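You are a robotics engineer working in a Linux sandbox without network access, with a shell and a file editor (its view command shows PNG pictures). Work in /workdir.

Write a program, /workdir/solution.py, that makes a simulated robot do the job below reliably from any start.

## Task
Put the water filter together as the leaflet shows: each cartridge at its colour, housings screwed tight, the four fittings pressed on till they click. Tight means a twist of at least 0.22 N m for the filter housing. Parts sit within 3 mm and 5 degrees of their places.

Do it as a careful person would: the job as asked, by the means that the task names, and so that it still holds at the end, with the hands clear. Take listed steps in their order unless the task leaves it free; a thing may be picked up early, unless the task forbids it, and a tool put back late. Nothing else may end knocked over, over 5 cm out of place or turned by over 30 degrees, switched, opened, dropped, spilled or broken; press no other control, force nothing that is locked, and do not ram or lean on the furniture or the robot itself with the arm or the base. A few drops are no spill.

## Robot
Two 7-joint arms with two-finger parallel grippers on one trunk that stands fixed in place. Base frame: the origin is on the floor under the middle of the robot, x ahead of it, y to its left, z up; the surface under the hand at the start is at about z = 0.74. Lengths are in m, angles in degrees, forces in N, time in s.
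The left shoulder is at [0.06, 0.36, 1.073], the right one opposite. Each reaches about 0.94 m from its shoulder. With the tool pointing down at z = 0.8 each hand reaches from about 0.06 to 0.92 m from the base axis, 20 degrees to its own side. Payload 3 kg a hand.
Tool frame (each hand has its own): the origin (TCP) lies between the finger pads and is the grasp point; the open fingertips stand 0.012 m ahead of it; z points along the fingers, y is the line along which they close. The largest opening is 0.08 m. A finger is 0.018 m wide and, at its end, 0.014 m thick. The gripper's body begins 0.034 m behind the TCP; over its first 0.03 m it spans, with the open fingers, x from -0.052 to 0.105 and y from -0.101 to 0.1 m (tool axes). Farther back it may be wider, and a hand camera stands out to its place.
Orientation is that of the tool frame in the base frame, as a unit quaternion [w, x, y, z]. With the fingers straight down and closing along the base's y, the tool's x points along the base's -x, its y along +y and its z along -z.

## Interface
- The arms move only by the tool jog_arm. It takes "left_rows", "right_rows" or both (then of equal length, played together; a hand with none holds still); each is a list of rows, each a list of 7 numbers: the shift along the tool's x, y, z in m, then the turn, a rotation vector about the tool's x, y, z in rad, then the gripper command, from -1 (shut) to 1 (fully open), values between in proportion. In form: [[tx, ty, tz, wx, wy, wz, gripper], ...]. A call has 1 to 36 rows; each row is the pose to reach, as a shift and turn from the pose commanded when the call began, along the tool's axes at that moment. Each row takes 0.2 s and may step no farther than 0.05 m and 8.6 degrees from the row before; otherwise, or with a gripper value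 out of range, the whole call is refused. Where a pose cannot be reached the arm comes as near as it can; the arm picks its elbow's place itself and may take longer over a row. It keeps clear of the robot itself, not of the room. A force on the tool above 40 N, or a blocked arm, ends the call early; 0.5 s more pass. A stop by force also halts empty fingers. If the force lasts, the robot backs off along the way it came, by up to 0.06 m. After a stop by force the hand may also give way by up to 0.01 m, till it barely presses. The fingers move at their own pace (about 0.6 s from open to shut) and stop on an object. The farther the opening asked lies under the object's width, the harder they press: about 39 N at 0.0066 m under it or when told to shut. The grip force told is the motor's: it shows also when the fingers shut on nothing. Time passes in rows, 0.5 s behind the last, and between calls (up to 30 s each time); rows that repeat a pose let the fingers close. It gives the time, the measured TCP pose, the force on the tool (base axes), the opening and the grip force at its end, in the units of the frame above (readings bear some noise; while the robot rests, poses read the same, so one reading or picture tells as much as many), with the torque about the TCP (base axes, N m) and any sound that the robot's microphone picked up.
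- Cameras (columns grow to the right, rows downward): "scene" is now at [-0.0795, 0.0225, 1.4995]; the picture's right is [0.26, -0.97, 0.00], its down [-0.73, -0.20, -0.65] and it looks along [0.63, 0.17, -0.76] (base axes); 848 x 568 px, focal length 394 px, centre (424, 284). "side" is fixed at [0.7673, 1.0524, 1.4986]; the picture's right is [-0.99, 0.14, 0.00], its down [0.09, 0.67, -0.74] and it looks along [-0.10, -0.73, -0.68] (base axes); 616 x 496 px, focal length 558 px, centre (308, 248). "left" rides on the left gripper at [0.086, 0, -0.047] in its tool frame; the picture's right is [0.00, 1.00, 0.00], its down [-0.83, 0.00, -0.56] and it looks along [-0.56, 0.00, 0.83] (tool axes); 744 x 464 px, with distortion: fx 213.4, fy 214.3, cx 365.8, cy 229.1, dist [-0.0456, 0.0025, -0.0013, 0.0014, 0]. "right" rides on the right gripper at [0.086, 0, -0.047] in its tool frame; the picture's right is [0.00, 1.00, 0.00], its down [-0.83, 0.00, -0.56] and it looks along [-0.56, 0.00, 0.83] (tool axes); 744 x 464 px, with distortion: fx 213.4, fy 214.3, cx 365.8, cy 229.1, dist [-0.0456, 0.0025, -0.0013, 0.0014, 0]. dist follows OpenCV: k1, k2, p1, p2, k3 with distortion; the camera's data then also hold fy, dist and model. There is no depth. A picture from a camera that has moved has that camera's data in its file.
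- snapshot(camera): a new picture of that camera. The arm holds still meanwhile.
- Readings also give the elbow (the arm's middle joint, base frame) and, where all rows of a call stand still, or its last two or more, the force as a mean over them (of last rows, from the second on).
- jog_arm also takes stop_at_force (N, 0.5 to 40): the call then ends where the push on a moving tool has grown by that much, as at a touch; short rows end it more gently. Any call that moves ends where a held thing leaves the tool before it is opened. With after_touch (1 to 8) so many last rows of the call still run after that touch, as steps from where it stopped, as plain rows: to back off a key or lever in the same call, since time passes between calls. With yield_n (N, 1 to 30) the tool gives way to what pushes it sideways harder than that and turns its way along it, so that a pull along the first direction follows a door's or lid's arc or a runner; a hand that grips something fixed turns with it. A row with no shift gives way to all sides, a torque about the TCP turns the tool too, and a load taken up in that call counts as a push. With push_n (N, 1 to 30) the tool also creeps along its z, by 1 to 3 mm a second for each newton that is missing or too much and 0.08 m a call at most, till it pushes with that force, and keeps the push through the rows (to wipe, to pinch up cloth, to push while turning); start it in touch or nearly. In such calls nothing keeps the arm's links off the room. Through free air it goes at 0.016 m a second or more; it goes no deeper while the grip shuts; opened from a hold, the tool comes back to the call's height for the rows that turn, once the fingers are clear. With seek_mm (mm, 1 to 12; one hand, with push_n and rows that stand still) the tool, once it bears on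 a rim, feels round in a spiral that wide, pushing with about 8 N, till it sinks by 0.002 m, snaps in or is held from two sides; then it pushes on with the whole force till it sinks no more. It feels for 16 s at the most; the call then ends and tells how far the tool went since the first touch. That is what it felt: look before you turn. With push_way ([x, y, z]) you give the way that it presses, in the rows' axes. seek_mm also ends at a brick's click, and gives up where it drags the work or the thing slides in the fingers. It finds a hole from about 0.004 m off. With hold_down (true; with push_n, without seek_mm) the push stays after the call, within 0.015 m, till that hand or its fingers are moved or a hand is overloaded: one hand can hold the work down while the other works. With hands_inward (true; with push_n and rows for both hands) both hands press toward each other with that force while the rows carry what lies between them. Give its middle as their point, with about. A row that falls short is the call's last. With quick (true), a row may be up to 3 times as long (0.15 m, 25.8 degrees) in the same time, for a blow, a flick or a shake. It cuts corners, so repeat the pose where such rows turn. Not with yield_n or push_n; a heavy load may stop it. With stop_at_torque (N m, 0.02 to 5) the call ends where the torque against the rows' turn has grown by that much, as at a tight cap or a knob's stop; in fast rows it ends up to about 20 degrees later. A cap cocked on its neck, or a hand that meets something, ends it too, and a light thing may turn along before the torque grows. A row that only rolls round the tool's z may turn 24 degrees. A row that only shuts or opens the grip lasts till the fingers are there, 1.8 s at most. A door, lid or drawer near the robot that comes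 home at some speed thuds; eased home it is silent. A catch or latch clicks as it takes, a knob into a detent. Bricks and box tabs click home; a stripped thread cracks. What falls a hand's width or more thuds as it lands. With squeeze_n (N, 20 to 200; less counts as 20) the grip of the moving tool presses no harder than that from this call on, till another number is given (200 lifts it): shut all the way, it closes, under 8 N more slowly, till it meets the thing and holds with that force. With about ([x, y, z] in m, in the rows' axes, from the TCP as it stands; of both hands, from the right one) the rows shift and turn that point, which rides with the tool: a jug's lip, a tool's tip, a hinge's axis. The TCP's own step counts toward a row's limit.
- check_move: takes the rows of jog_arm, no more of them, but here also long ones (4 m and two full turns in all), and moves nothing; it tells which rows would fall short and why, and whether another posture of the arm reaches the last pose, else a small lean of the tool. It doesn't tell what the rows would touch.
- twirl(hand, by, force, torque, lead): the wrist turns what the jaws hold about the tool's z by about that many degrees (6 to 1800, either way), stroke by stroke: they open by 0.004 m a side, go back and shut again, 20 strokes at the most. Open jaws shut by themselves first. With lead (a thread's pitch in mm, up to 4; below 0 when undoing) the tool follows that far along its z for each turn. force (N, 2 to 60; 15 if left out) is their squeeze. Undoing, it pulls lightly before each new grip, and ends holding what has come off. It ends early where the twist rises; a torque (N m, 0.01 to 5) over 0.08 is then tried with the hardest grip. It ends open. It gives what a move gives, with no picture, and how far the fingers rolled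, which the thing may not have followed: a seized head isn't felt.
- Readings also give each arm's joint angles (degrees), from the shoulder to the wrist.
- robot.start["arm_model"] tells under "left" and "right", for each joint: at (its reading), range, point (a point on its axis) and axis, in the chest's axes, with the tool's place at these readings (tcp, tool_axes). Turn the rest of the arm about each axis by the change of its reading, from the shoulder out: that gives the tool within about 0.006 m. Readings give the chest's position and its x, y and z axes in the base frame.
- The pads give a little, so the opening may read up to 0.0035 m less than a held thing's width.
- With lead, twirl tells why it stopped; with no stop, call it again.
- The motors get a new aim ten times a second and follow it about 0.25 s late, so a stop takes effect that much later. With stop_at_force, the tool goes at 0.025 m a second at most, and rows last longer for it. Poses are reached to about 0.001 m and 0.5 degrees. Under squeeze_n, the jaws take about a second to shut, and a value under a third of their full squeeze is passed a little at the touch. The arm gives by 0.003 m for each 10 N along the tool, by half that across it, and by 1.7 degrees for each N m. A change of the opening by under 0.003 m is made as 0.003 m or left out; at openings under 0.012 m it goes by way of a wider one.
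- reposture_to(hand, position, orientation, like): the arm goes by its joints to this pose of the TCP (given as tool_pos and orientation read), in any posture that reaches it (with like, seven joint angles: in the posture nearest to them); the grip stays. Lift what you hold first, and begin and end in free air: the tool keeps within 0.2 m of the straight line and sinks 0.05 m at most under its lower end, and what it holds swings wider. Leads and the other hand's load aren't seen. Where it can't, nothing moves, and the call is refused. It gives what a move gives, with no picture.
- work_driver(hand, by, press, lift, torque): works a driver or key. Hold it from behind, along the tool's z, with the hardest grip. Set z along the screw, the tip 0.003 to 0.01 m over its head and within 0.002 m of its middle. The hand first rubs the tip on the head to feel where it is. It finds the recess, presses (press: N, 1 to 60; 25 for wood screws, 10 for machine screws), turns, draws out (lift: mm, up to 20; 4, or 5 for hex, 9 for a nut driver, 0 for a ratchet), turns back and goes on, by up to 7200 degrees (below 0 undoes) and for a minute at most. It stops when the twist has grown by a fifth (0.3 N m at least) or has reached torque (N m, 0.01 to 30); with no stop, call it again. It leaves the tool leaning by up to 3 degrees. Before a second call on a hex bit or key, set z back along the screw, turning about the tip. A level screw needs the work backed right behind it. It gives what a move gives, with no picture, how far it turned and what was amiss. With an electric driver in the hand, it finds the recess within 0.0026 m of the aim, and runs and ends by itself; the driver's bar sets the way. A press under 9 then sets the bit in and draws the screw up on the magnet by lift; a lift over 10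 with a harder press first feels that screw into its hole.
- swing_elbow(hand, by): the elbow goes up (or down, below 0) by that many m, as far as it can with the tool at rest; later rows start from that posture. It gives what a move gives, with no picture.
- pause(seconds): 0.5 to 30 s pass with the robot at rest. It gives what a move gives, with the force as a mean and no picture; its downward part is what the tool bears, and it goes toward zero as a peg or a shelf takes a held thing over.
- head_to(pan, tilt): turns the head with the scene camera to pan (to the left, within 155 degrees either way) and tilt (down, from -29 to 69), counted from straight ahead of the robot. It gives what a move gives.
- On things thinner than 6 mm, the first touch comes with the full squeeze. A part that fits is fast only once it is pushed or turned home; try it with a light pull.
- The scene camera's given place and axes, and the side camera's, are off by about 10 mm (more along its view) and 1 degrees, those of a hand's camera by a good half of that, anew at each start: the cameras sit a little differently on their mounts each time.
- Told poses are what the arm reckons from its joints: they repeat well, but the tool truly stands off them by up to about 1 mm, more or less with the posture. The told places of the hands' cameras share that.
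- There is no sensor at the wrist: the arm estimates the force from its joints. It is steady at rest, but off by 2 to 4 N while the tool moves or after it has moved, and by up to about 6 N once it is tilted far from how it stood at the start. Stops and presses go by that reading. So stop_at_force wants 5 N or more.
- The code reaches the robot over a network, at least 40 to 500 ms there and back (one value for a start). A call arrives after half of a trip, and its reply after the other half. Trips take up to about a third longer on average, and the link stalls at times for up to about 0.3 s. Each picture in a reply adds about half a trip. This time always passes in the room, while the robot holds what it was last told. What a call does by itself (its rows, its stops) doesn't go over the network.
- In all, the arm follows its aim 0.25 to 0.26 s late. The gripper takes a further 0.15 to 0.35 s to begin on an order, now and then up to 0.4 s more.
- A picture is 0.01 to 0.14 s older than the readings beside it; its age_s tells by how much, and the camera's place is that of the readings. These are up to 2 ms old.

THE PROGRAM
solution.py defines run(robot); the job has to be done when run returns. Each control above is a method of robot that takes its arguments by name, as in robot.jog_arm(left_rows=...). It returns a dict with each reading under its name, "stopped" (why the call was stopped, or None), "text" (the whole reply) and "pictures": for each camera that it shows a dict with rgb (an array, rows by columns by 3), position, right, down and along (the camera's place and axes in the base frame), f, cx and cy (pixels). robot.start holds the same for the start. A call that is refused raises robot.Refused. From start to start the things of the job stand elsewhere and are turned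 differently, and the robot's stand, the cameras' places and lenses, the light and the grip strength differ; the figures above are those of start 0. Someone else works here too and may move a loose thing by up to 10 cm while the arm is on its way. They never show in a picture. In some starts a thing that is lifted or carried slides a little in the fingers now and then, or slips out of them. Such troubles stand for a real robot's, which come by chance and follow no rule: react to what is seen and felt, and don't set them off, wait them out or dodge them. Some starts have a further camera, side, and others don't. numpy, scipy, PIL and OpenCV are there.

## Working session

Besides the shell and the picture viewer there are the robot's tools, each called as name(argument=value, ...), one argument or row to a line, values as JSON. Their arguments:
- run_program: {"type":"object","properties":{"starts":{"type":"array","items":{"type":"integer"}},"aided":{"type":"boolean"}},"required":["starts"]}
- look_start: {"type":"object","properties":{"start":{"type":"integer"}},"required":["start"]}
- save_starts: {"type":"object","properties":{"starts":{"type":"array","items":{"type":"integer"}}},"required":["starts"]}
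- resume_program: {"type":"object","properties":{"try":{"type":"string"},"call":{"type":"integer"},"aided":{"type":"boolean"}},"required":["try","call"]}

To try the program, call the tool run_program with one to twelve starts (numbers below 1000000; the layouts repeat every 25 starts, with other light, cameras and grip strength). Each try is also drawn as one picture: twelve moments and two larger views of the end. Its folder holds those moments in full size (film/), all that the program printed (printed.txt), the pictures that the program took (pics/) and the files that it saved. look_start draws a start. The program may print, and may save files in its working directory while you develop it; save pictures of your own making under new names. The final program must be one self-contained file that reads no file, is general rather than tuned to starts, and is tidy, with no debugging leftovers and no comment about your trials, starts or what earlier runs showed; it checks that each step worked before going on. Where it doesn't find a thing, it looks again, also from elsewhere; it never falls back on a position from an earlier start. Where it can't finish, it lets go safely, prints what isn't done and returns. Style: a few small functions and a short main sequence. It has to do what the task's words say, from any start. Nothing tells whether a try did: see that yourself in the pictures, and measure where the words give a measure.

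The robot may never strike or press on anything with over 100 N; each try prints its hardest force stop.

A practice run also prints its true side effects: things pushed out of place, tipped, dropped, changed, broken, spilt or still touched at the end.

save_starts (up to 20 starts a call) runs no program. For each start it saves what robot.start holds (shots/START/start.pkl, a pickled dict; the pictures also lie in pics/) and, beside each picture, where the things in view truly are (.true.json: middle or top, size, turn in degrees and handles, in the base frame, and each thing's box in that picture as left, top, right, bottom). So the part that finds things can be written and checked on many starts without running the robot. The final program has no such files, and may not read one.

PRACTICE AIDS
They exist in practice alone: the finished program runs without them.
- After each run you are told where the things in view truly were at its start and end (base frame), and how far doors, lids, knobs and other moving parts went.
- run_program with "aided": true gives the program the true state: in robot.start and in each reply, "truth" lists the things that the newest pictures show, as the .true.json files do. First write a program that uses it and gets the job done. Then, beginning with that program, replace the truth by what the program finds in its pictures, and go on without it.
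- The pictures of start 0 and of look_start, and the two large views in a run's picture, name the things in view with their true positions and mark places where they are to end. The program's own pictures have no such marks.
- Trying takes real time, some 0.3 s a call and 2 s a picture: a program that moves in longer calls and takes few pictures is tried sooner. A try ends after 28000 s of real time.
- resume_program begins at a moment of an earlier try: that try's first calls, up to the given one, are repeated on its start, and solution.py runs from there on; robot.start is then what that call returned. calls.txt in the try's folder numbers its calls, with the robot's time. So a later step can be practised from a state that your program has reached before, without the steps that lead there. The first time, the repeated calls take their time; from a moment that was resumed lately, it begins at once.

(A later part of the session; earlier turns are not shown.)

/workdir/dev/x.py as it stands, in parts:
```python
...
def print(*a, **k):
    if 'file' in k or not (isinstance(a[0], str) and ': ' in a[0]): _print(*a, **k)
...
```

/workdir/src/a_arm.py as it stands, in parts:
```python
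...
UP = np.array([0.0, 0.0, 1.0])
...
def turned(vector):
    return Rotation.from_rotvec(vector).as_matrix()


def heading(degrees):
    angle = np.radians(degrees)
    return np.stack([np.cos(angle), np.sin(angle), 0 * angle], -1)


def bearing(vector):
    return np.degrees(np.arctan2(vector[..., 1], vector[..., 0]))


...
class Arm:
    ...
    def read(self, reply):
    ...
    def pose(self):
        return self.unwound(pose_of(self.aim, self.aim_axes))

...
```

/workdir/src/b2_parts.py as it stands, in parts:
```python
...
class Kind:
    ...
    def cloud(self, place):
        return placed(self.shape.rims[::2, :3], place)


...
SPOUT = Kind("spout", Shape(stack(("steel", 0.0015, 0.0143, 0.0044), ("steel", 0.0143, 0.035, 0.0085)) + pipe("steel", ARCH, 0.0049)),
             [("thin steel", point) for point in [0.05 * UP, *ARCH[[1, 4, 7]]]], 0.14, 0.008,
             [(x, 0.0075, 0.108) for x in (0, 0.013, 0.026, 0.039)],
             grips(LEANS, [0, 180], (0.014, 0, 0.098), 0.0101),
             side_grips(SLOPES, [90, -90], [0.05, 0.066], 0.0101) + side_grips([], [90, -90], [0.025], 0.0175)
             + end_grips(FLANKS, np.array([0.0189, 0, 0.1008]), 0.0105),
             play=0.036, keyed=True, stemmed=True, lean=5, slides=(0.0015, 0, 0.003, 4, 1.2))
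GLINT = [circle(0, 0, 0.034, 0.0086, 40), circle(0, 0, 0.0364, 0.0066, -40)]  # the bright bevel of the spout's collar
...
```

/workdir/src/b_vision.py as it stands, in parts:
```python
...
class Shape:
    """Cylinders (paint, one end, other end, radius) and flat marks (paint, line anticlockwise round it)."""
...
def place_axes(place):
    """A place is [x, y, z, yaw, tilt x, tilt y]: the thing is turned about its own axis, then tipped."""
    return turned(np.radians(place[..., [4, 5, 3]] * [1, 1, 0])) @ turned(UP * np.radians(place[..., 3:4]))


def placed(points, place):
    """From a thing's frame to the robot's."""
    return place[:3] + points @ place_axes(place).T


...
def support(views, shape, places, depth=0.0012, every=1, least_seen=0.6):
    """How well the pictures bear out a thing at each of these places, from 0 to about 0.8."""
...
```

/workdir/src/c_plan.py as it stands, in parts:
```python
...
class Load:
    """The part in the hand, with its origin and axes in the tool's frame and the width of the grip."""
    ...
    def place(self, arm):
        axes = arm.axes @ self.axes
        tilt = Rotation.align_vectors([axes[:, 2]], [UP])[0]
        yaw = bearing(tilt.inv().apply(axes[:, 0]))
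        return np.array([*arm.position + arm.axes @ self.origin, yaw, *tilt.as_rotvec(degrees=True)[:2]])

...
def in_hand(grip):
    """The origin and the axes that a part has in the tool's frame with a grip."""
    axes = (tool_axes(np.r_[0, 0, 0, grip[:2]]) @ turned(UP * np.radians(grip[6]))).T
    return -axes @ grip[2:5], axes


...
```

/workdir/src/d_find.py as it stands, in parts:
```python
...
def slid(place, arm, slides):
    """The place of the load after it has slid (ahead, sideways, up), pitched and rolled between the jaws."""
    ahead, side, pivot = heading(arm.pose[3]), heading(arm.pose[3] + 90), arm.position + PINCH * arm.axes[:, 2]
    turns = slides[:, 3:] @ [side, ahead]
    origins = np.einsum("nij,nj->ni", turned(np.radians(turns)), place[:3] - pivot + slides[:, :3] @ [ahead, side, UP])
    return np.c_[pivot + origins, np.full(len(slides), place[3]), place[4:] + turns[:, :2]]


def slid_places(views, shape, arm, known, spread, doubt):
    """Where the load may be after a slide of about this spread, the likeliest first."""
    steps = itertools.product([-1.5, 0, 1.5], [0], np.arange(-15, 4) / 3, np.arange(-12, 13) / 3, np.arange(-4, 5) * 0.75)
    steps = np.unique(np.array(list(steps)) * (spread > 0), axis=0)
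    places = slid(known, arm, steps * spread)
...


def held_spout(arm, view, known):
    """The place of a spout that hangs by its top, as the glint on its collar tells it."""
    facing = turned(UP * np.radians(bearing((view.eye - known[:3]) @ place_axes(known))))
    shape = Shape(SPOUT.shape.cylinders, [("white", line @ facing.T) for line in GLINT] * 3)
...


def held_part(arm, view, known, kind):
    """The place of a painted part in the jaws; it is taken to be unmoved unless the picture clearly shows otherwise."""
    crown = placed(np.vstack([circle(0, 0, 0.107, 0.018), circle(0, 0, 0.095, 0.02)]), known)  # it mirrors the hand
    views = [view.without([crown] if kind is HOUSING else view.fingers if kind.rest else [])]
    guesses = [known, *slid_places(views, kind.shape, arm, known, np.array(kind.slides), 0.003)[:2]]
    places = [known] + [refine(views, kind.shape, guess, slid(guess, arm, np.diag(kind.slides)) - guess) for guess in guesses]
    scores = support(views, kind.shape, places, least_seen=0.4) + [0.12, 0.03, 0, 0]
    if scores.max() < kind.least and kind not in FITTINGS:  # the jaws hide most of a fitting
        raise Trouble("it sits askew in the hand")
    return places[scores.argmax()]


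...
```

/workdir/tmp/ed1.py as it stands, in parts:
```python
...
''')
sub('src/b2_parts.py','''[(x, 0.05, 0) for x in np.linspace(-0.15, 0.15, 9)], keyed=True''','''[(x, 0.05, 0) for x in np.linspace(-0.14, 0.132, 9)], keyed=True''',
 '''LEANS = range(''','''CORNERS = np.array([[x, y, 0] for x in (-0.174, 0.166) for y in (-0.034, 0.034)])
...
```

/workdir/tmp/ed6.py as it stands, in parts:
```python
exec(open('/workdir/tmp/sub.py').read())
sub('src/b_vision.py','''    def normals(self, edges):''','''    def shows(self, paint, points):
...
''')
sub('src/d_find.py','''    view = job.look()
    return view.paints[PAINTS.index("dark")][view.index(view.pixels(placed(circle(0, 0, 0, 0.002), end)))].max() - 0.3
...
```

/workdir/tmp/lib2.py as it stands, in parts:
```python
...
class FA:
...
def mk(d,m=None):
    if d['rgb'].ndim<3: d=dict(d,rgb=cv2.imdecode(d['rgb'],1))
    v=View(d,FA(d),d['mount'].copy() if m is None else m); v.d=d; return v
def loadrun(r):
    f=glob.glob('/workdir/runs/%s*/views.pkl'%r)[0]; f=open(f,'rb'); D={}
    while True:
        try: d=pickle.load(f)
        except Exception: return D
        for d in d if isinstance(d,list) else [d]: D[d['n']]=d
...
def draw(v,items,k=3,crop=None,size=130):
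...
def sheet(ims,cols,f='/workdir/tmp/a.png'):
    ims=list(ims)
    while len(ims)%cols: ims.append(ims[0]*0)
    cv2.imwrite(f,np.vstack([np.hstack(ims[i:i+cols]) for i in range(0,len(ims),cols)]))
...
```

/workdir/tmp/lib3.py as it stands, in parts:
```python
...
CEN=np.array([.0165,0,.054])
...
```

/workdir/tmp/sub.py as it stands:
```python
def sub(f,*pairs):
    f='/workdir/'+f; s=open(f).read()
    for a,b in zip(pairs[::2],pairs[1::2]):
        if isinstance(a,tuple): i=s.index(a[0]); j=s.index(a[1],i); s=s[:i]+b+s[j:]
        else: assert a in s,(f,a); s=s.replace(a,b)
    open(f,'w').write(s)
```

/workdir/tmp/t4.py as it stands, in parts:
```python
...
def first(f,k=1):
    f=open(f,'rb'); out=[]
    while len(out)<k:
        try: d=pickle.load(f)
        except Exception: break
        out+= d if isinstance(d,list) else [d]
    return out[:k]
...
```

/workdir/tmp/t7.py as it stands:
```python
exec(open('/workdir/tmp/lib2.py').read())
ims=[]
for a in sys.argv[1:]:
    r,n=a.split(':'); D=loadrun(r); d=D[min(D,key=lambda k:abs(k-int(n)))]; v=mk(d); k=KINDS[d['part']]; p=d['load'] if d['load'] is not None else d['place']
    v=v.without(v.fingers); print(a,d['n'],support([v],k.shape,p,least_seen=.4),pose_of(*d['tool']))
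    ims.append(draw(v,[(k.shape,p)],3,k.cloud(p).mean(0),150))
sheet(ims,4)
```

```bash
cd /workdir; head -c 1500 runs/054_start111/calls.txt; ls runs/054_start111; ls runs/054_start111/pics | head -5; cat tmp/lib2.py; python tmp/t7.py 054_start110:614 054_start110:618 054_start110:620 054_start110:622 054_start110:624 054_start110:626 054_start111:586 054_start111:590
```

```text
1 1.5 s jog_arm
2 4.9 s jog_arm
3 7.6 s jog_arm
4 7.7 s snapshot
5 12.8 s jog_arm
6 13.8 s jog_arm
7 14.0 s snapshot
8 15.5 s jog_arm
9 20.2 s jog_arm
10 21.9 s jog_arm
11 22.9 s jog_arm
12 23.1 s snapshot
13 24.6 s jog_arm
14 28.5 s jog_arm
15 29.5 s jog_arm
16 29.7 s snapshot
17 31.2 s jog_arm
18 33.1 s jog_arm
19 34.1 s jog_arm
20 34.3 s snapshot
21 37.5 s jog_arm
22 38.5 s jog_arm
23 38.7 s snapshot
24 43.5 s jog_arm
25 44.5 s jog_arm
26 44.7 s snapshot
27 61.0 s jog_arm
28 62.3 s jog_arm
29 62.4 s snapshot
30 64.0 s jog_arm
31 64.1 s snapshot
32 65.5 s jog_arm
33 67.7 s jog_arm
34 69.8 s jog_arm
35 72.0 s jog_arm
36 73.7 s jog_arm
37 76.3 s jog_arm
38 77.4 s jog_arm
39 77.6 s snapshot
40 81.0 s jog_arm
41 82.4 s jog_arm
42 83.6 s jog_arm
43 85.1 s jog_arm
44 85.2 s snapshot
45 88.0 s jog_arm
46 88.9 s jog_arm
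47 92.6 s jog_arm
48 93.6 s jog_arm
49 95.0 s jog_arm
50 99.7 s jog_arm
51 100.8 s jog_arm
52 101.9 s jog_arm
53 104.3 s jog_arm
54 104.5 s snapshot
55 107.3 s jog_arm
56 109.2 s jog_arm
57 110.4 s jog_arm
58 110.6 s snapshot
59 112.1 s jog_arm
60 112.2 s snapshot
61 113.6 s jog_arm
62 115.8 s jog_arm
63 118.0 s jog_arm
64 120.0 s jog_arm
65 121.7 s jog_arm
66 123.0 s jog_arm
67 125.6 s jog_arm
68 126.7 s jog_arm
69 126.8 s snapshot
70 130.2 s jog_arm
71 131.4 s jog_arm
72 132.7 s jog_arm
73 134.2 s jog_arm
74 134.3 s snapshot
75 135.7 s jog_arm
76 136.6 s jog_arm
77 140.8 s jog_arm
78 141.9 s jog_arm
79 143.2 s jog_arm
80 147.5 s jog_arm
81 148.6 s jog_arm
82 149.6calls.txt
film
film.png
log.txt
pics
printed.txt
solution.py
views.pkl
000_left.json
000_left.png
000_right.json
000_right.png
000_scene.json
import pickle,glob,time,sys,os,json
os.environ['OPENBLAS_NUM_THREADS']='1'
exec(''.join(open(f).read() for f in sorted(glob.glob('/workdir/src/*.py'),key=lambda f:f.replace('b2','bz'))))
np.set_printoptions(precision=4,suppress=True,linewidth=170)
KINDS={k.name:k for k,_ in sum(LEAFLET,[])}
class FA:
    def __init__(s,d): s.position,s.axes=d['tool']; s.width=d['w']; s.shoulder=np.array([.06,.36,1.073]); s.aim,s.aim_axes=s.position,s.axes
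    unwound=Arm.unwound; pose=Arm.pose
def mk(d,m=None):
    if d['rgb'].ndim<3: d=dict(d,rgb=cv2.imdecode(d['rgb'],1))
    v=View(d,FA(d),d['mount'].copy() if m is None else m); v.d=d; return v
def loadrun(r):
    f=glob.glob('/workdir/runs/%s*/views.pkl'%r)[0]; f=open(f,'rb'); D={}
    while True:
        try: d=pickle.load(f)
        except Exception: return D
        for d in d if isinstance(d,list) else [d]: D[d['n']]=d
def mkjob(d):
    job=Job.__new__(Job); job.arm=FA(d); job.mount=d['mount']; job.base=d['base']; job.bench=d['bench']; job.table=.74; job.mishaps=[]; job.spent=[]; job.clarity=.5
    job.parts=[Part(**{k:x for k,x in dict(p,kind=KINDS[p['kind']]).items() if k in Part.__dataclass_fields__}) for p in d['parts']]
    job.board=Part(BOARD,d.get('board')); job.load=d['held'] and Load(**{k:x for k,x in dict(d['held'],part=job.parts[d['held']['part']]).items() if k!='source'}); return job
def draw(v,items,k=3,crop=None,size=130):
    im=cv2.resize((v.rgb*(.6+.4*v.free[...,None])).astype(np.uint8)[...,::-1],None,fx=k,fy=k,interpolation=cv2.INTER_CUBIC)
    for o,p in items:
        e,pt=o.outline((v.eye-p[:3])@place_axes(p)); e=placed(e,p); mid,inw=v.normals(e); f,ok=v.trace(e,pt,1.5)
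        for q,n,g in zip(mid,inw,ok):
            P=lambda q:tuple(np.round((q+.5)*k-.5).astype(int).clip(-9999,9999).tolist())
            cv2.circle(im,P(q),1,(0,255,0) if g.any() else (255,0,255),-1)
    if crop is not None:
        c=(v.pixels(np.array(crop))*k).astype(int); s=int(size*k)//2; im=np.pad(im,((s,s),(s,s),(0,0))); c=np.clip(c,0,np.array(im.shape[1::-1])-2*s); im=im[c[1]:c[1]+2*s,c[0]:c[0]+2*s]
    return im[::-1,::-1].copy()
def sheet(ims,cols,f='/workdir/tmp/a.png'):
    ims=list(ims)
    while len(ims)%cols: ims.append(ims[0]*0)
    cv2.imwrite(f,np.vstack([np.hstack(ims[i:i+cols]) for i in range(0,len(ims),cols)]))
def layout(s):
    T={}
    for f in glob.glob(f'/workdir/shots/{s}/pics/*.true.json'):
        for t in json.load(open(f))['things']: T[(t['name'],tuple(t['centre']))]=t
    T=list(T.values()); job=Job.__new__(Job); job.arm=FA(dict(tool=(np.array([.5,.4,1.]),tool_axes(np.zeros(5))),w=.08)); job.table=.74; job.load=None; job.mishaps=[]; job.spent=[]
    b=[t for t in T if t['name']=='filter base'][0]; job.base=job.bench=np.array([*(b['centre'][:2]+.004*heading(b['yaw']+180)[:2]),.774,b['yaw']+180,0,0])
    N={'seal':'housing seal','housing':'filter housing','yellow cartridge':'sediment','black cartridge':'carbon','green cartridge':'mineral'}
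    job.parts=[]
    for k,_ in sum(LEAFLET,[]):
        t=[t for t in T if N.get(k.name,k.name) in t['name']][0]; T.remove(t); yaw=wrapped(t['yaw']+270) if k.keyed else 0
        p=np.array([*(t['centre'][:2]-{'elbow':.0055,'spout':.0165}.get(k.name,0)*heading(yaw)[:2]),.74+k.rest,yaw,0,0]); p=k.standing(p,[yaw])[0]; p[:2]-=.0056*heading(yaw)[:2]*(k is SPOUT); job.parts.append(Part(k,p,p))
    st,el=[q.place for q in job.parts if q.kind in(STOPPER,ELBOW)]; job.board=Part(BOARD,np.r_[(st+el)[:2]/2,.748,bearing(el-st),0,0])
    return job
054_start110:614 614 [0.1287] [  0.4709   0.2415   0.8717 -43.539   -0.1064]
054_start110:618 618 [0.1307] [  0.539    0.1783   0.9038 -43.6046   9.5255]
054_start110:620 620 [0.164] [  0.5381   0.1776   0.9058 -43.8753   6.6428]
054_start110:622 622 [0.2116] [  0.5387   0.1773   0.9033 -43.5871   9.4407]
054_start110:624 624 [0.188] [  0.5382   0.1779   0.907  -43.4832  10.5682]
054_start110:626 626 [0.2234] [  0.5394   0.1756   0.9084 -43.9317   7.9669]
054_start111:586 586 [0.2539] [  0.4733   0.2303   0.86   -41.3668   0.174 ]
054_start111:590 590 [0.3181] [  0.5437   0.1683   0.9    -41.3668  -0.174 ]
```

View /workdir/tmp/a.png

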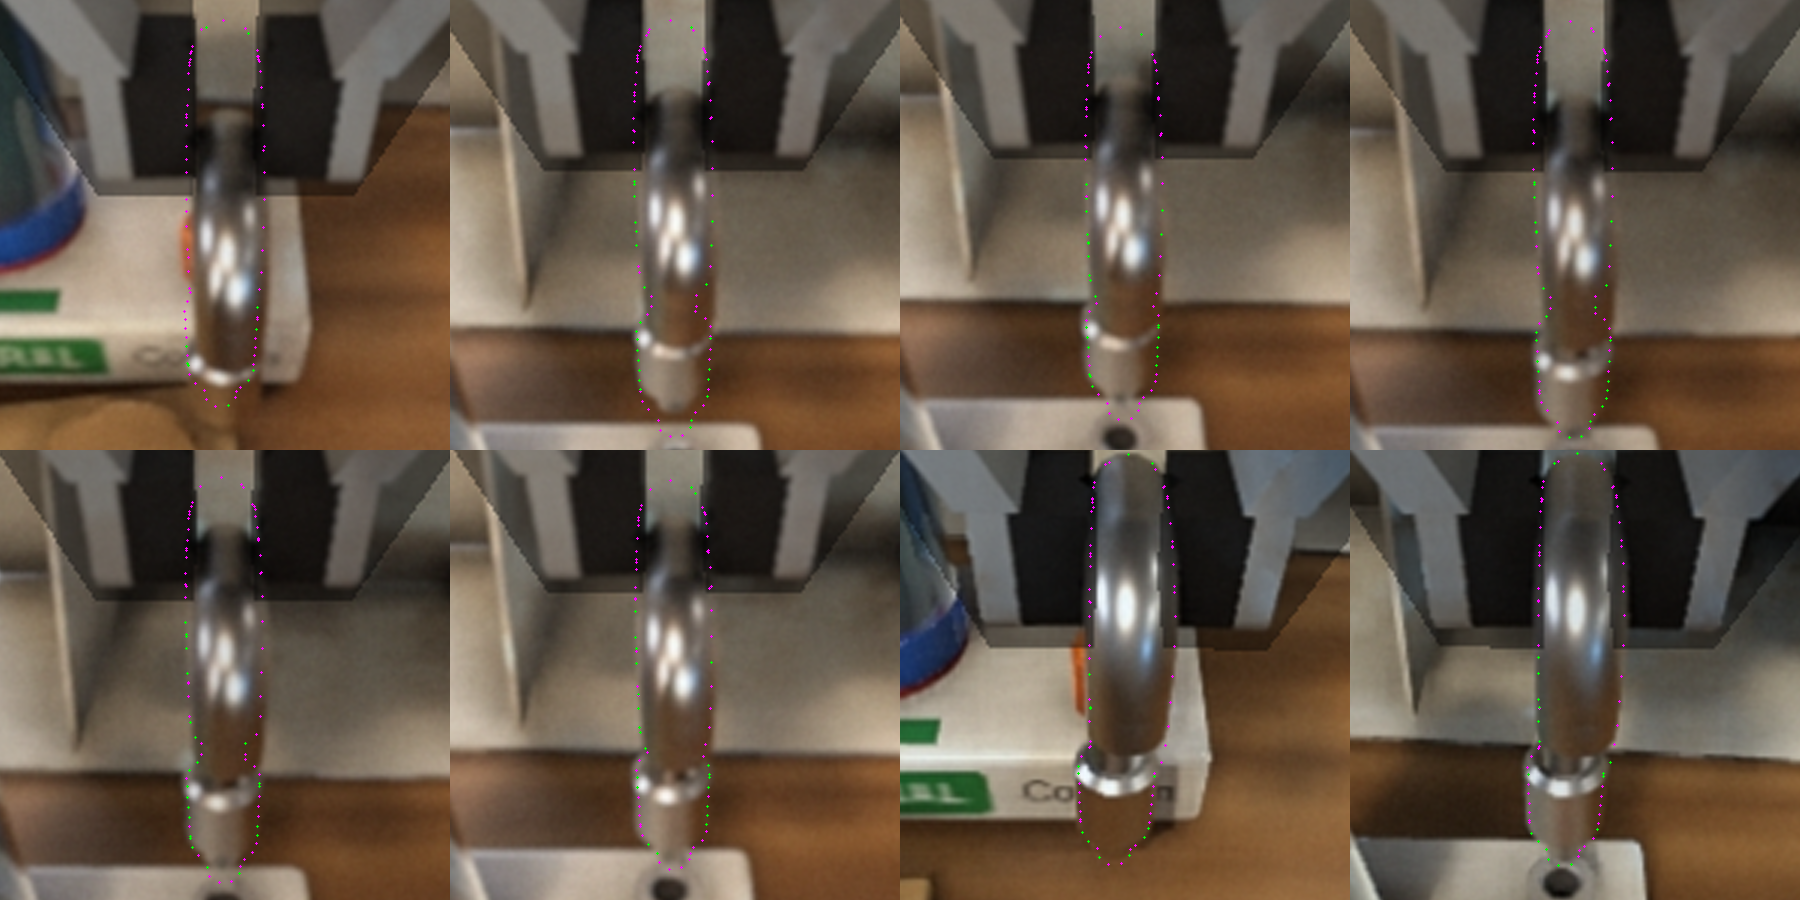

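```bash
cd /workdir; cp -r src src_v7; python - <<'E'
exec(open('tmp/sub.py').read())
sub('src/d_find.py',
'''def slid_places(views, shape, arm, known, spread, doubt):
    """Where the load may be after a slide of about this spread, the likeliest first."""
    steps = itertools.product([-1.5, 0, 1.5], [0], np.arange(-15, 4) / 3, np.arange(-12, 13) / 3, np.arange(-4, 5) * 0.75)
    steps = np.unique(np.array(list(steps)) * (spread > 0), axis=0)
    places = slid(known, arm, steps * spread)
    return places[np.argsort(doubt * (steps ** 2).sum(1) - support(views, shape, places, 0.002, least_seen=0.4))]
''','''def slid_places(views, shape, arm, known, spread):
    """Where the load may be after a slide of about this spread, the likeliest first."""
    steps = itertools.product([-1.5, 0, 1.5], [0], np.arange(-15, 4) / 3, np.arange(-12, 13) / 3, np.arange(-4, 5) * 0.75)
    steps = np.unique(np.array(list(steps)) * (spread > 0), axis=0)
    places = slid(known, arm, steps * spread)
    return places[np.argsort(0.003 * (steps ** 2).sum(1) - support(views, shape, places, 0.002, least_seen=0.4))]
''',
'''    """The place of a spout that hangs by its top, as the glint on its collar tells it."""
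''','''    """How a spout that hangs by its top has swung, as the glint on its collar tells it. Its height has to be felt."""
''',
'''    return slid_places([view], shape, arm, known, np.array(SPOUT.slides), 0.005)[0]
''','''    steps = np.array(list(itertools.product(range(-2, 3), [0], [0], np.arange(-40, 41) / 10, np.arange(-8, 9) / 3)))
    places = slid(known, arm, steps * SPOUT.slides)
    places[:, 2] = known[2]
    return places[np.argmin(0.005 * (steps ** 2).sum(1) - support([view], shape, places, 0.002, least_seen=0.4))]
''',
'np.array(kind.slides), 0.003)[:2]]','np.array(kind.slides))[:2]]')
sub('src/b2_parts.py','slides=(0.0015, 0, 0.003, 4, 1.2))','slides=(0.0015, 0, 0, 5, 1.5))')
E
cat > tmp/t27.py <<'E'
os_=__import__('os'); os_.environ['PATCH']='0'
exec(open('/workdir/tmp/lib3.py').read())
ims=[]; grip=np.array([180,0,.014,0,.098,.01,0,0])
for r,cs in (('054_start110',[(614,0),(614,7),(618,0),(618,7),(620,0),(620,7),(622,0),(622,9.5),(624,9.5),(626,9.5)]),('054_start111',[(586,0),(590,0)]),('054_start112',[(535,0),(539,0)]),('054_start113',[(588,0),(592,0)]),('052_start101',[(521,0),(525,0),(525,2.8),(527,2.8)]),('052_start100',[(640,0),(644,0)]),('052_start105',[(513,0),(517,0)])):
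    D=loadrun(r)
    for n,s in cs:
        d=D[n]; v=mk(d); arm=FA(d); o,ax=in_hand(grip); p=Load(None,o+[0,0,s/1000],ax,.01).place(arm); q=held_spout(arm,v,p); ah=heading(arm.pose[3])
        print(r,n,s,'tip %.1f %.1f'%(1000*(q-p)[:3]@ah,1000*(q-p)[:3]@heading(arm.pose[3]+90)),'tilt %.1f'%np.hypot(*(q-p)[4:]),support([v],SPOUT.shape,[p,q],least_seen=.4))
        ims.append(draw(v,[(SPOUT.shape,q)],2,SPOUT.cloud(q).mean(0),150))
sheet(ims,6)
E
time python tmp/t27.py
```

```text
054_start110 614 0 tip -20.5 -0.8 tilt 12.0 [0.1599 0.1148]
054_start110 614 7 tip -12.8 -1.7 tilt 7.6 [0.1043 0.1237]
054_start110 618 0 tip -25.5 -2.3 tilt 14.6 [0.1663 0.119 ]
054_start110 618 7 tip -15.8 -0.8 tilt 9.5 [0.1284 0.1852]
054_start110 620 0 tip -25.0 -0.8 tilt 15.0 [0.23   0.1715]
054_start110 620 7 tip -13.9 -0.8 tilt 6.5 [0.1359 0.2197]
054_start110 622 0 tip -33.3 0.0 tilt 19.5 [0.1858 0.1958]
054_start110 622 9.5 tip -20.3 -0.9 tilt 11.0 [0.1522 0.2658]
054_start110 624 9.5 tip -20.8 -0.8 tilt 10.5 [0.1303 0.2239]
054_start110 626 9.5 tip -20.4 -0.9 tilt 11.0 [0.1469 0.2698]
054_start111 586 0 tip 1.5 0.0 tilt 0.0 [0.3595 0.3567]
054_start111 590 0 tip 0.7 0.0 tilt 0.5 [0.3555 0.3505]
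054_start112 535 0 tip 1.6 -0.8 tilt 2.1 [0.2449 0.3352]
054_start112 539 0 tip 0.8 -1.6 tilt 1.1 [0.3024 0.3027]
054_start113 588 0 tip 0.9 0.0 tilt 2.5 [0.2841 0.3155]
054_start113 592 0 tip -1.6 -0.0 tilt 1.0 [0.2274 0.241 ]
052_start101 521 0 tip 2.4 -0.8 tilt 1.6 [0.252  0.2965]
052_start101 525 0 tip 8.0 -1.6 tilt 7.1 [0.2498 0.3172]
052_start101 525 2.8 tip 10.6 0.0 tilt 7.5 [0.2377 0.2993]
052_start101 527 2.8 tip 10.8 -1.6 tilt 8.6 [0.3166 0.3578]
052_start100 640 0 tip 2.1 -2.2 tilt 2.9 [0.2265 0.3651]
052_start100 644 0 tip -28.2 0.0 tilt 17.5 [0.1773 0.1903]
052_start105 513 0 tip 1.6 1.6 tilt 1.4 [0.2498 0.3165]
052_start105 517 0 tip 0.0 0.8 tilt 0.5 [0.3965 0.4069]
real	0m15.002s
user	0m13.420s
sys	0m1.135s
```

View /workdir/tmp/a.png

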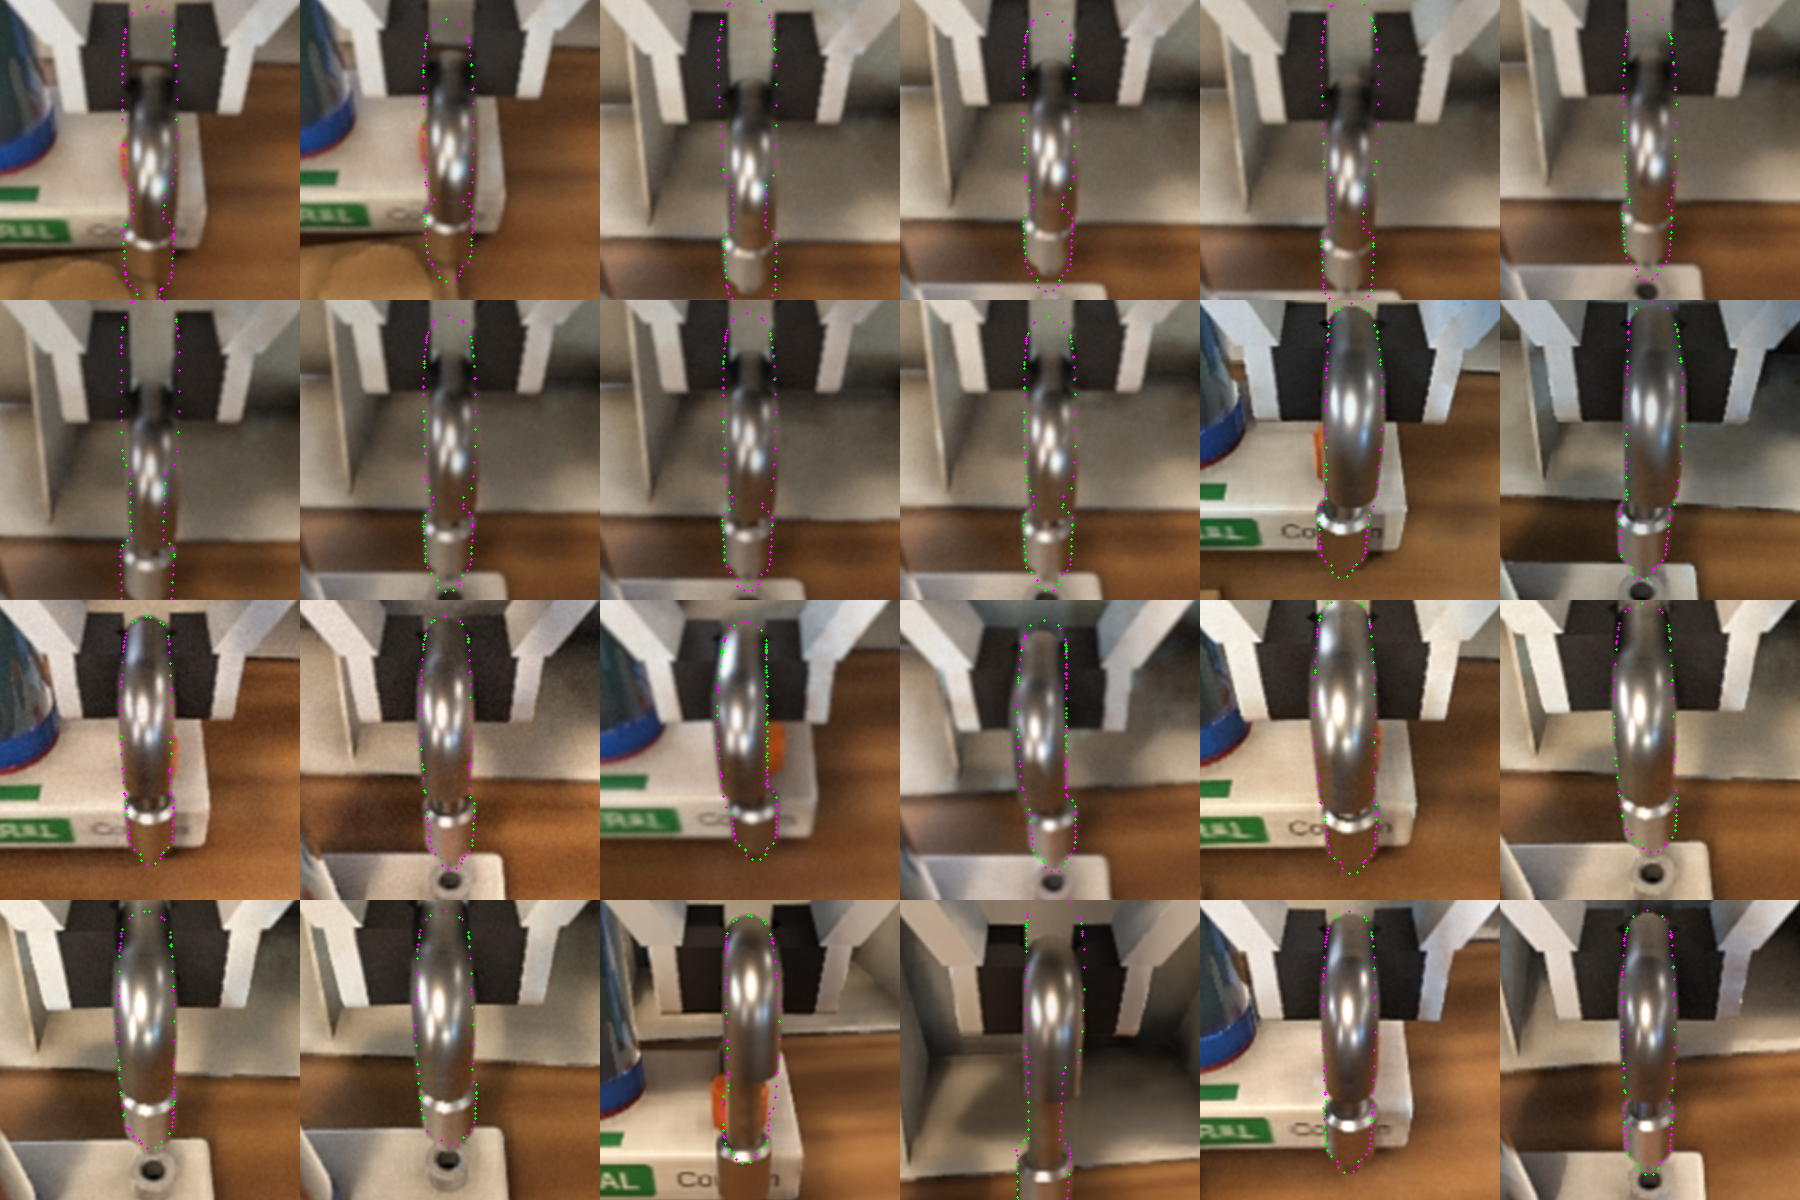

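```bash
cd /workdir; cat > tmp/t28.py <<'E'
os_=__import__('os'); os_.environ['PATCH']='0'
exec(open('/workdir/tmp/lib3.py').read())
V=pickle.load(open('/workdir/tmp/VS.pkl','rb')); grip=np.array([180,0,.014,0,.098,.01,0,0])
cases=[]
D=loadrun('054_start110')
for n,s in ((614,12),(618,12),(620,12),(622,14.5),(624,14.5),(626,14.5)): cases.append(('110:%d'%n,D[n],in_hand(grip),s))
for r,ns in (('054_start111',(586,590)),('054_start112',(535,539)),('054_start113',(588,592)),('052_start105',(513,517))):
    D=loadrun(r); cases+=[(r[-3:]+':%d'%n,D[n],in_hand(grip),0) for n in ns]
D=loadrun('052_start101'); cases+=[('101:%d'%n,D[n],in_hand(grip),2.8) for n in (525,527)]
for i in (0,2,4,6,57,63,73,74,75,78,82,93,100,119,121,128,132,142): r,d,h=V[i]; cases.append((str(i),d,(h['origin'],h['axes']),None))
S=np.array(list(itertools.product([-.002,0,.002],[0],np.arange(-16,7,2)*.001,np.arange(-18,18.1,.75),np.arange(-3,3.1,1))))
half=int(sys.argv[1])
for name,d,(o,ax),true in cases[half::2]:
    v=mk(d); arm=FA(d); p=Load(None,o,ax,.01).place(arm); ah=heading(arm.pose[3])
    facing = turned(UP * np.radians(bearing((v.eye - p[:3]) @ place_axes(p))))
    shape = Shape(SPOUT.shape.cylinders, [("white", line @ facing.T) for line in GLINT] * 3)
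    P=slid(p,arm,S); T=[t for t in d['truth'] or [] if t['name']=='spout']; out=[]
    if T: true=1000*(placed(CEN,p)-T[0]['centre'])[2]
    for depth in (.0012,.002):
        s=support([v],shape,P,depth,least_seen=.4)
        for sk in (.005,.01):
            k=np.argmin(.005*((S/[.0015,1,sk,4,1.5])**2).sum(1)-s); out.append('sink %3.0f pit %5.1f tip %5.1f'%(-1000*S[k,2],S[k,3],1000*(P[k]-p)[:3]@ah))
    print('%8s %5s'%(name,'%.0f'%true if true is not None else '?'),' | '.join(out),flush=True)
E
(python tmp/t28.py 0 > tmp/o0.txt & python tmp/t28.py 1 > tmp/o1.txt; wait); paste -d'\n' tmp/o0.txt tmp/o1.txt
```

```text
 110:614    12 sink   6 pit   7.5 tip -12.7 | sink  12 pit   1.5 tip  -4.7 | sink   6 pit   7.5 tip -12.7 | sink  12 pit   1.5 tip  -4.7
 110:618    12 sink   8 pit   4.5 tip  -7.5 | sink   8 pit   4.5 tip  -7.5 | sink   8 pit   4.5 tip  -7.5 | sink   8 pit   4.5 tip  -7.5
 110:620    12 sink   6 pit   7.5 tip -12.4 | sink  10 pit   2.2 tip  -5.9 | sink   6 pit   7.5 tip -12.4 | sink   6 pit   7.5 tip -12.4
 110:622    14 sink   8 pit   8.2 tip -15.8 | sink   8 pit   8.2 tip -15.8 | sink   8 pit   8.2 tip -15.8 | sink   8 pit   8.2 tip -15.8
 110:624    14 sink   8 pit   8.2 tip -15.8 | sink   8 pit   8.2 tip -15.8 | sink   8 pit   8.2 tip -15.8 | sink   8 pit   8.2 tip -15.8
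 110:626    14 sink   6 pit  10.5 tip -19.4 | sink   6 pit  10.5 tip -19.4 | sink   6 pit  10.5 tip -19.4 | sink   6 pit  10.5 tip -19.4
 111:586     0 sink  -0 pit  -1.5 tip   2.3 | sink  -0 pit  -1.5 tip   2.3 | sink  -0 pit  -1.5 tip   2.3 | sink  -0 pit  -1.5 tip   2.3
 111:590     0 sink  -0 pit  -0.8 tip   1.2 | sink  -0 pit  -0.8 tip   1.2 | sink  -0 pit  -0.8 tip   1.2 | sink  -0 pit  -0.8 tip   1.2
 112:535     0 sink  -0 pit  -2.2 tip   1.5 | sink  -0 pit  -2.2 tip   1.5 | sink  -0 pit  -2.2 tip   1.5 | sink  -0 pit  -2.2 tip   1.5
 112:539     0 sink  -0 pit  -2.2 tip   1.5 | sink  -0 pit  -2.2 tip   1.5 | sink  -0 pit  -2.2 tip   1.5 | sink  -0 pit  -2.2 tip   1.5
 113:588     0 sink   2 pit  -0.8 tip   1.2 | sink   2 pit  -0.8 tip   1.2 | sink   2 pit  -0.8 tip   1.2 | sink   2 pit  -0.8 tip   1.2
 113:592     0 sink  -2 pit   2.2 tip  -3.5 | sink  -2 pit   2.2 tip  -3.5 | sink   2 pit  -0.8 tip   1.2 | sink  14 pit  -8.2 tip  14.8
 105:513     0 sink  -0 pit  -2.2 tip   1.5 | sink  -0 pit  -2.2 tip   1.5 | sink   2 pit  -2.2 tip   3.6 | sink   2 pit  -2.2 tip   3.6
 105:517     0 sink  -0 pit   0.0 tip   0.0 | sink  -0 pit   0.0 tip   0.0 | sink  -0 pit   0.0 tip   0.0 | sink  -0 pit   0.0 tip   0.0
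 101:525     3 sink  -2 pit  -1.5 tip   2.3 | sink  -2 pit  -1.5 tip   2.3 | sink  -2 pit  -1.5 tip   2.3 | sink  -2 pit  -1.5 tip   2.3
 101:527     3 sink  -2 pit  -1.5 tip   2.3 | sink  -2 pit  -1.5 tip   2.3 | sink  -2 pit  -1.5 tip   2.3 | sink  -2 pit  -1.5 tip   2.3
       0     3 sink   4 pit  -1.5 tip   2.5 | sink   4 pit  -1.5 tip   2.5 | sink   4 pit  -1.5 tip   2.5 | sink   4 pit  -1.5 tip   2.5
       2    -2 sink   2 pit  -4.5 tip   9.2 | sink   2 pit  -4.5 tip   9.2 | sink   2 pit  -4.5 tip   9.2 | sink   4 pit  -9.0 tip  12.6
       4    -0 sink  -4 pit   0.8 tip  -3.1 | sink  -4 pit   0.8 tip  -3.1 | sink  -4 pit   0.8 tip  -3.1 | sink  -4 pit   0.8 tip  -3.1
       6    -2 sink  -4 pit   4.5 tip  -6.8 | sink  -4 pit   4.5 tip  -6.8 | sink  -0 pit   3.0 tip  -2.7 | sink  -4 pit   4.5 tip  -6.8
      57     2 sink  -4 pit   0.8 tip  -3.1 | sink  -4 pit   0.8 tip  -3.1 | sink  -2 pit  -1.5 tip   0.3 | sink  -4 pit   0.8 tip  -3.1
      63    -0 sink   2 pit  -3.0 tip   4.8 | sink   2 pit  -3.0 tip   4.8 | sink   2 pit  -3.0 tip   4.8 | sink   2 pit  -3.0 tip   4.8
      73     3 sink  -0 pit   0.8 tip  -3.2 | sink  -0 pit   0.8 tip  -3.2 | sink  -0 pit   0.8 tip  -3.2 | sink  -0 pit   0.8 tip  -3.2
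      74     3 sink  -0 pit   8.2 tip -15.1 | sink  -0 pit   8.2 tip -15.1 | sink   6 pit   2.2 tip  -5.8 | sink   6 pit   2.2 tip  -5.8
      75     3 sink   6 pit   3.0 tip  -5.0 | sink   6 pit   3.0 tip  -5.0 | sink   6 pit   1.5 tip  -4.5 | sink   6 pit   1.5 tip  -4.5
      78    -0 sink  -2 pit  -0.8 tip  -0.8 | sink  -2 pit  -0.8 tip  -0.8 | sink  -2 pit  -0.8 tip  -0.8 | sink  -2 pit  -0.8 tip  -0.8
      82    -0 sink  -2 pit  -0.8 tip  -0.8 | sink  -4 pit   0.8 tip  -3.1 | sink  -2 pit  -0.8 tip  -0.8 | sink  -2 pit  -0.8 tip  -0.8
      93     2 sink  -2 pit   0.8 tip  -3.2 | sink  -2 pit   0.8 tip  -3.2 | sink  -2 pit   0.8 tip  -3.2 | sink  -2 pit   0.8 tip  -3.2
     100     1 sink  -0 pit   0.0 tip  -0.0 | sink  -0 pit   0.0 tip  -0.0 | sink  -0 pit   0.0 tip  -0.0 | sink  -0 pit   0.0 tip  -0.0
     119     ? sink  -0 pit  -0.8 tip   1.2 | sink  -0 pit  -0.8 tip   1.2 | sink  -4 pit   2.2 tip  -3.4 | sink  -4 pit   2.2 tip  -3.4
     121     ? sink  -2 pit  -1.5 tip   2.3 | sink  -2 pit  -1.5 tip   2.3 | sink  -2 pit  -1.5 tip   2.3 | sink  -2 pit  -1.5 tip   2.3
     128     ? sink  -0 pit   0.0 tip   0.0 | sink  -0 pit   0.0 tip   0.0 | sink  -0 pit  -0.8 tip   1.2 | sink  -0 pit  -0.8 tip   1.2
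     132     ? sink   2 pit   9.8 tip -15.8 | sink   8 pit   5.2 tip  -9.1 | sink   8 pit   5.2 tip  -9.1 | sink  12 pit   3.0 tip  -5.4
     142     ? sink  -0 pit  -2.2 tip   1.5 | sink  -0 pit  -2.2 tip   1.5 | sink   2 pit   0.0 tip   2.0 | sink   2 pit   0.0 tip   2.0
```

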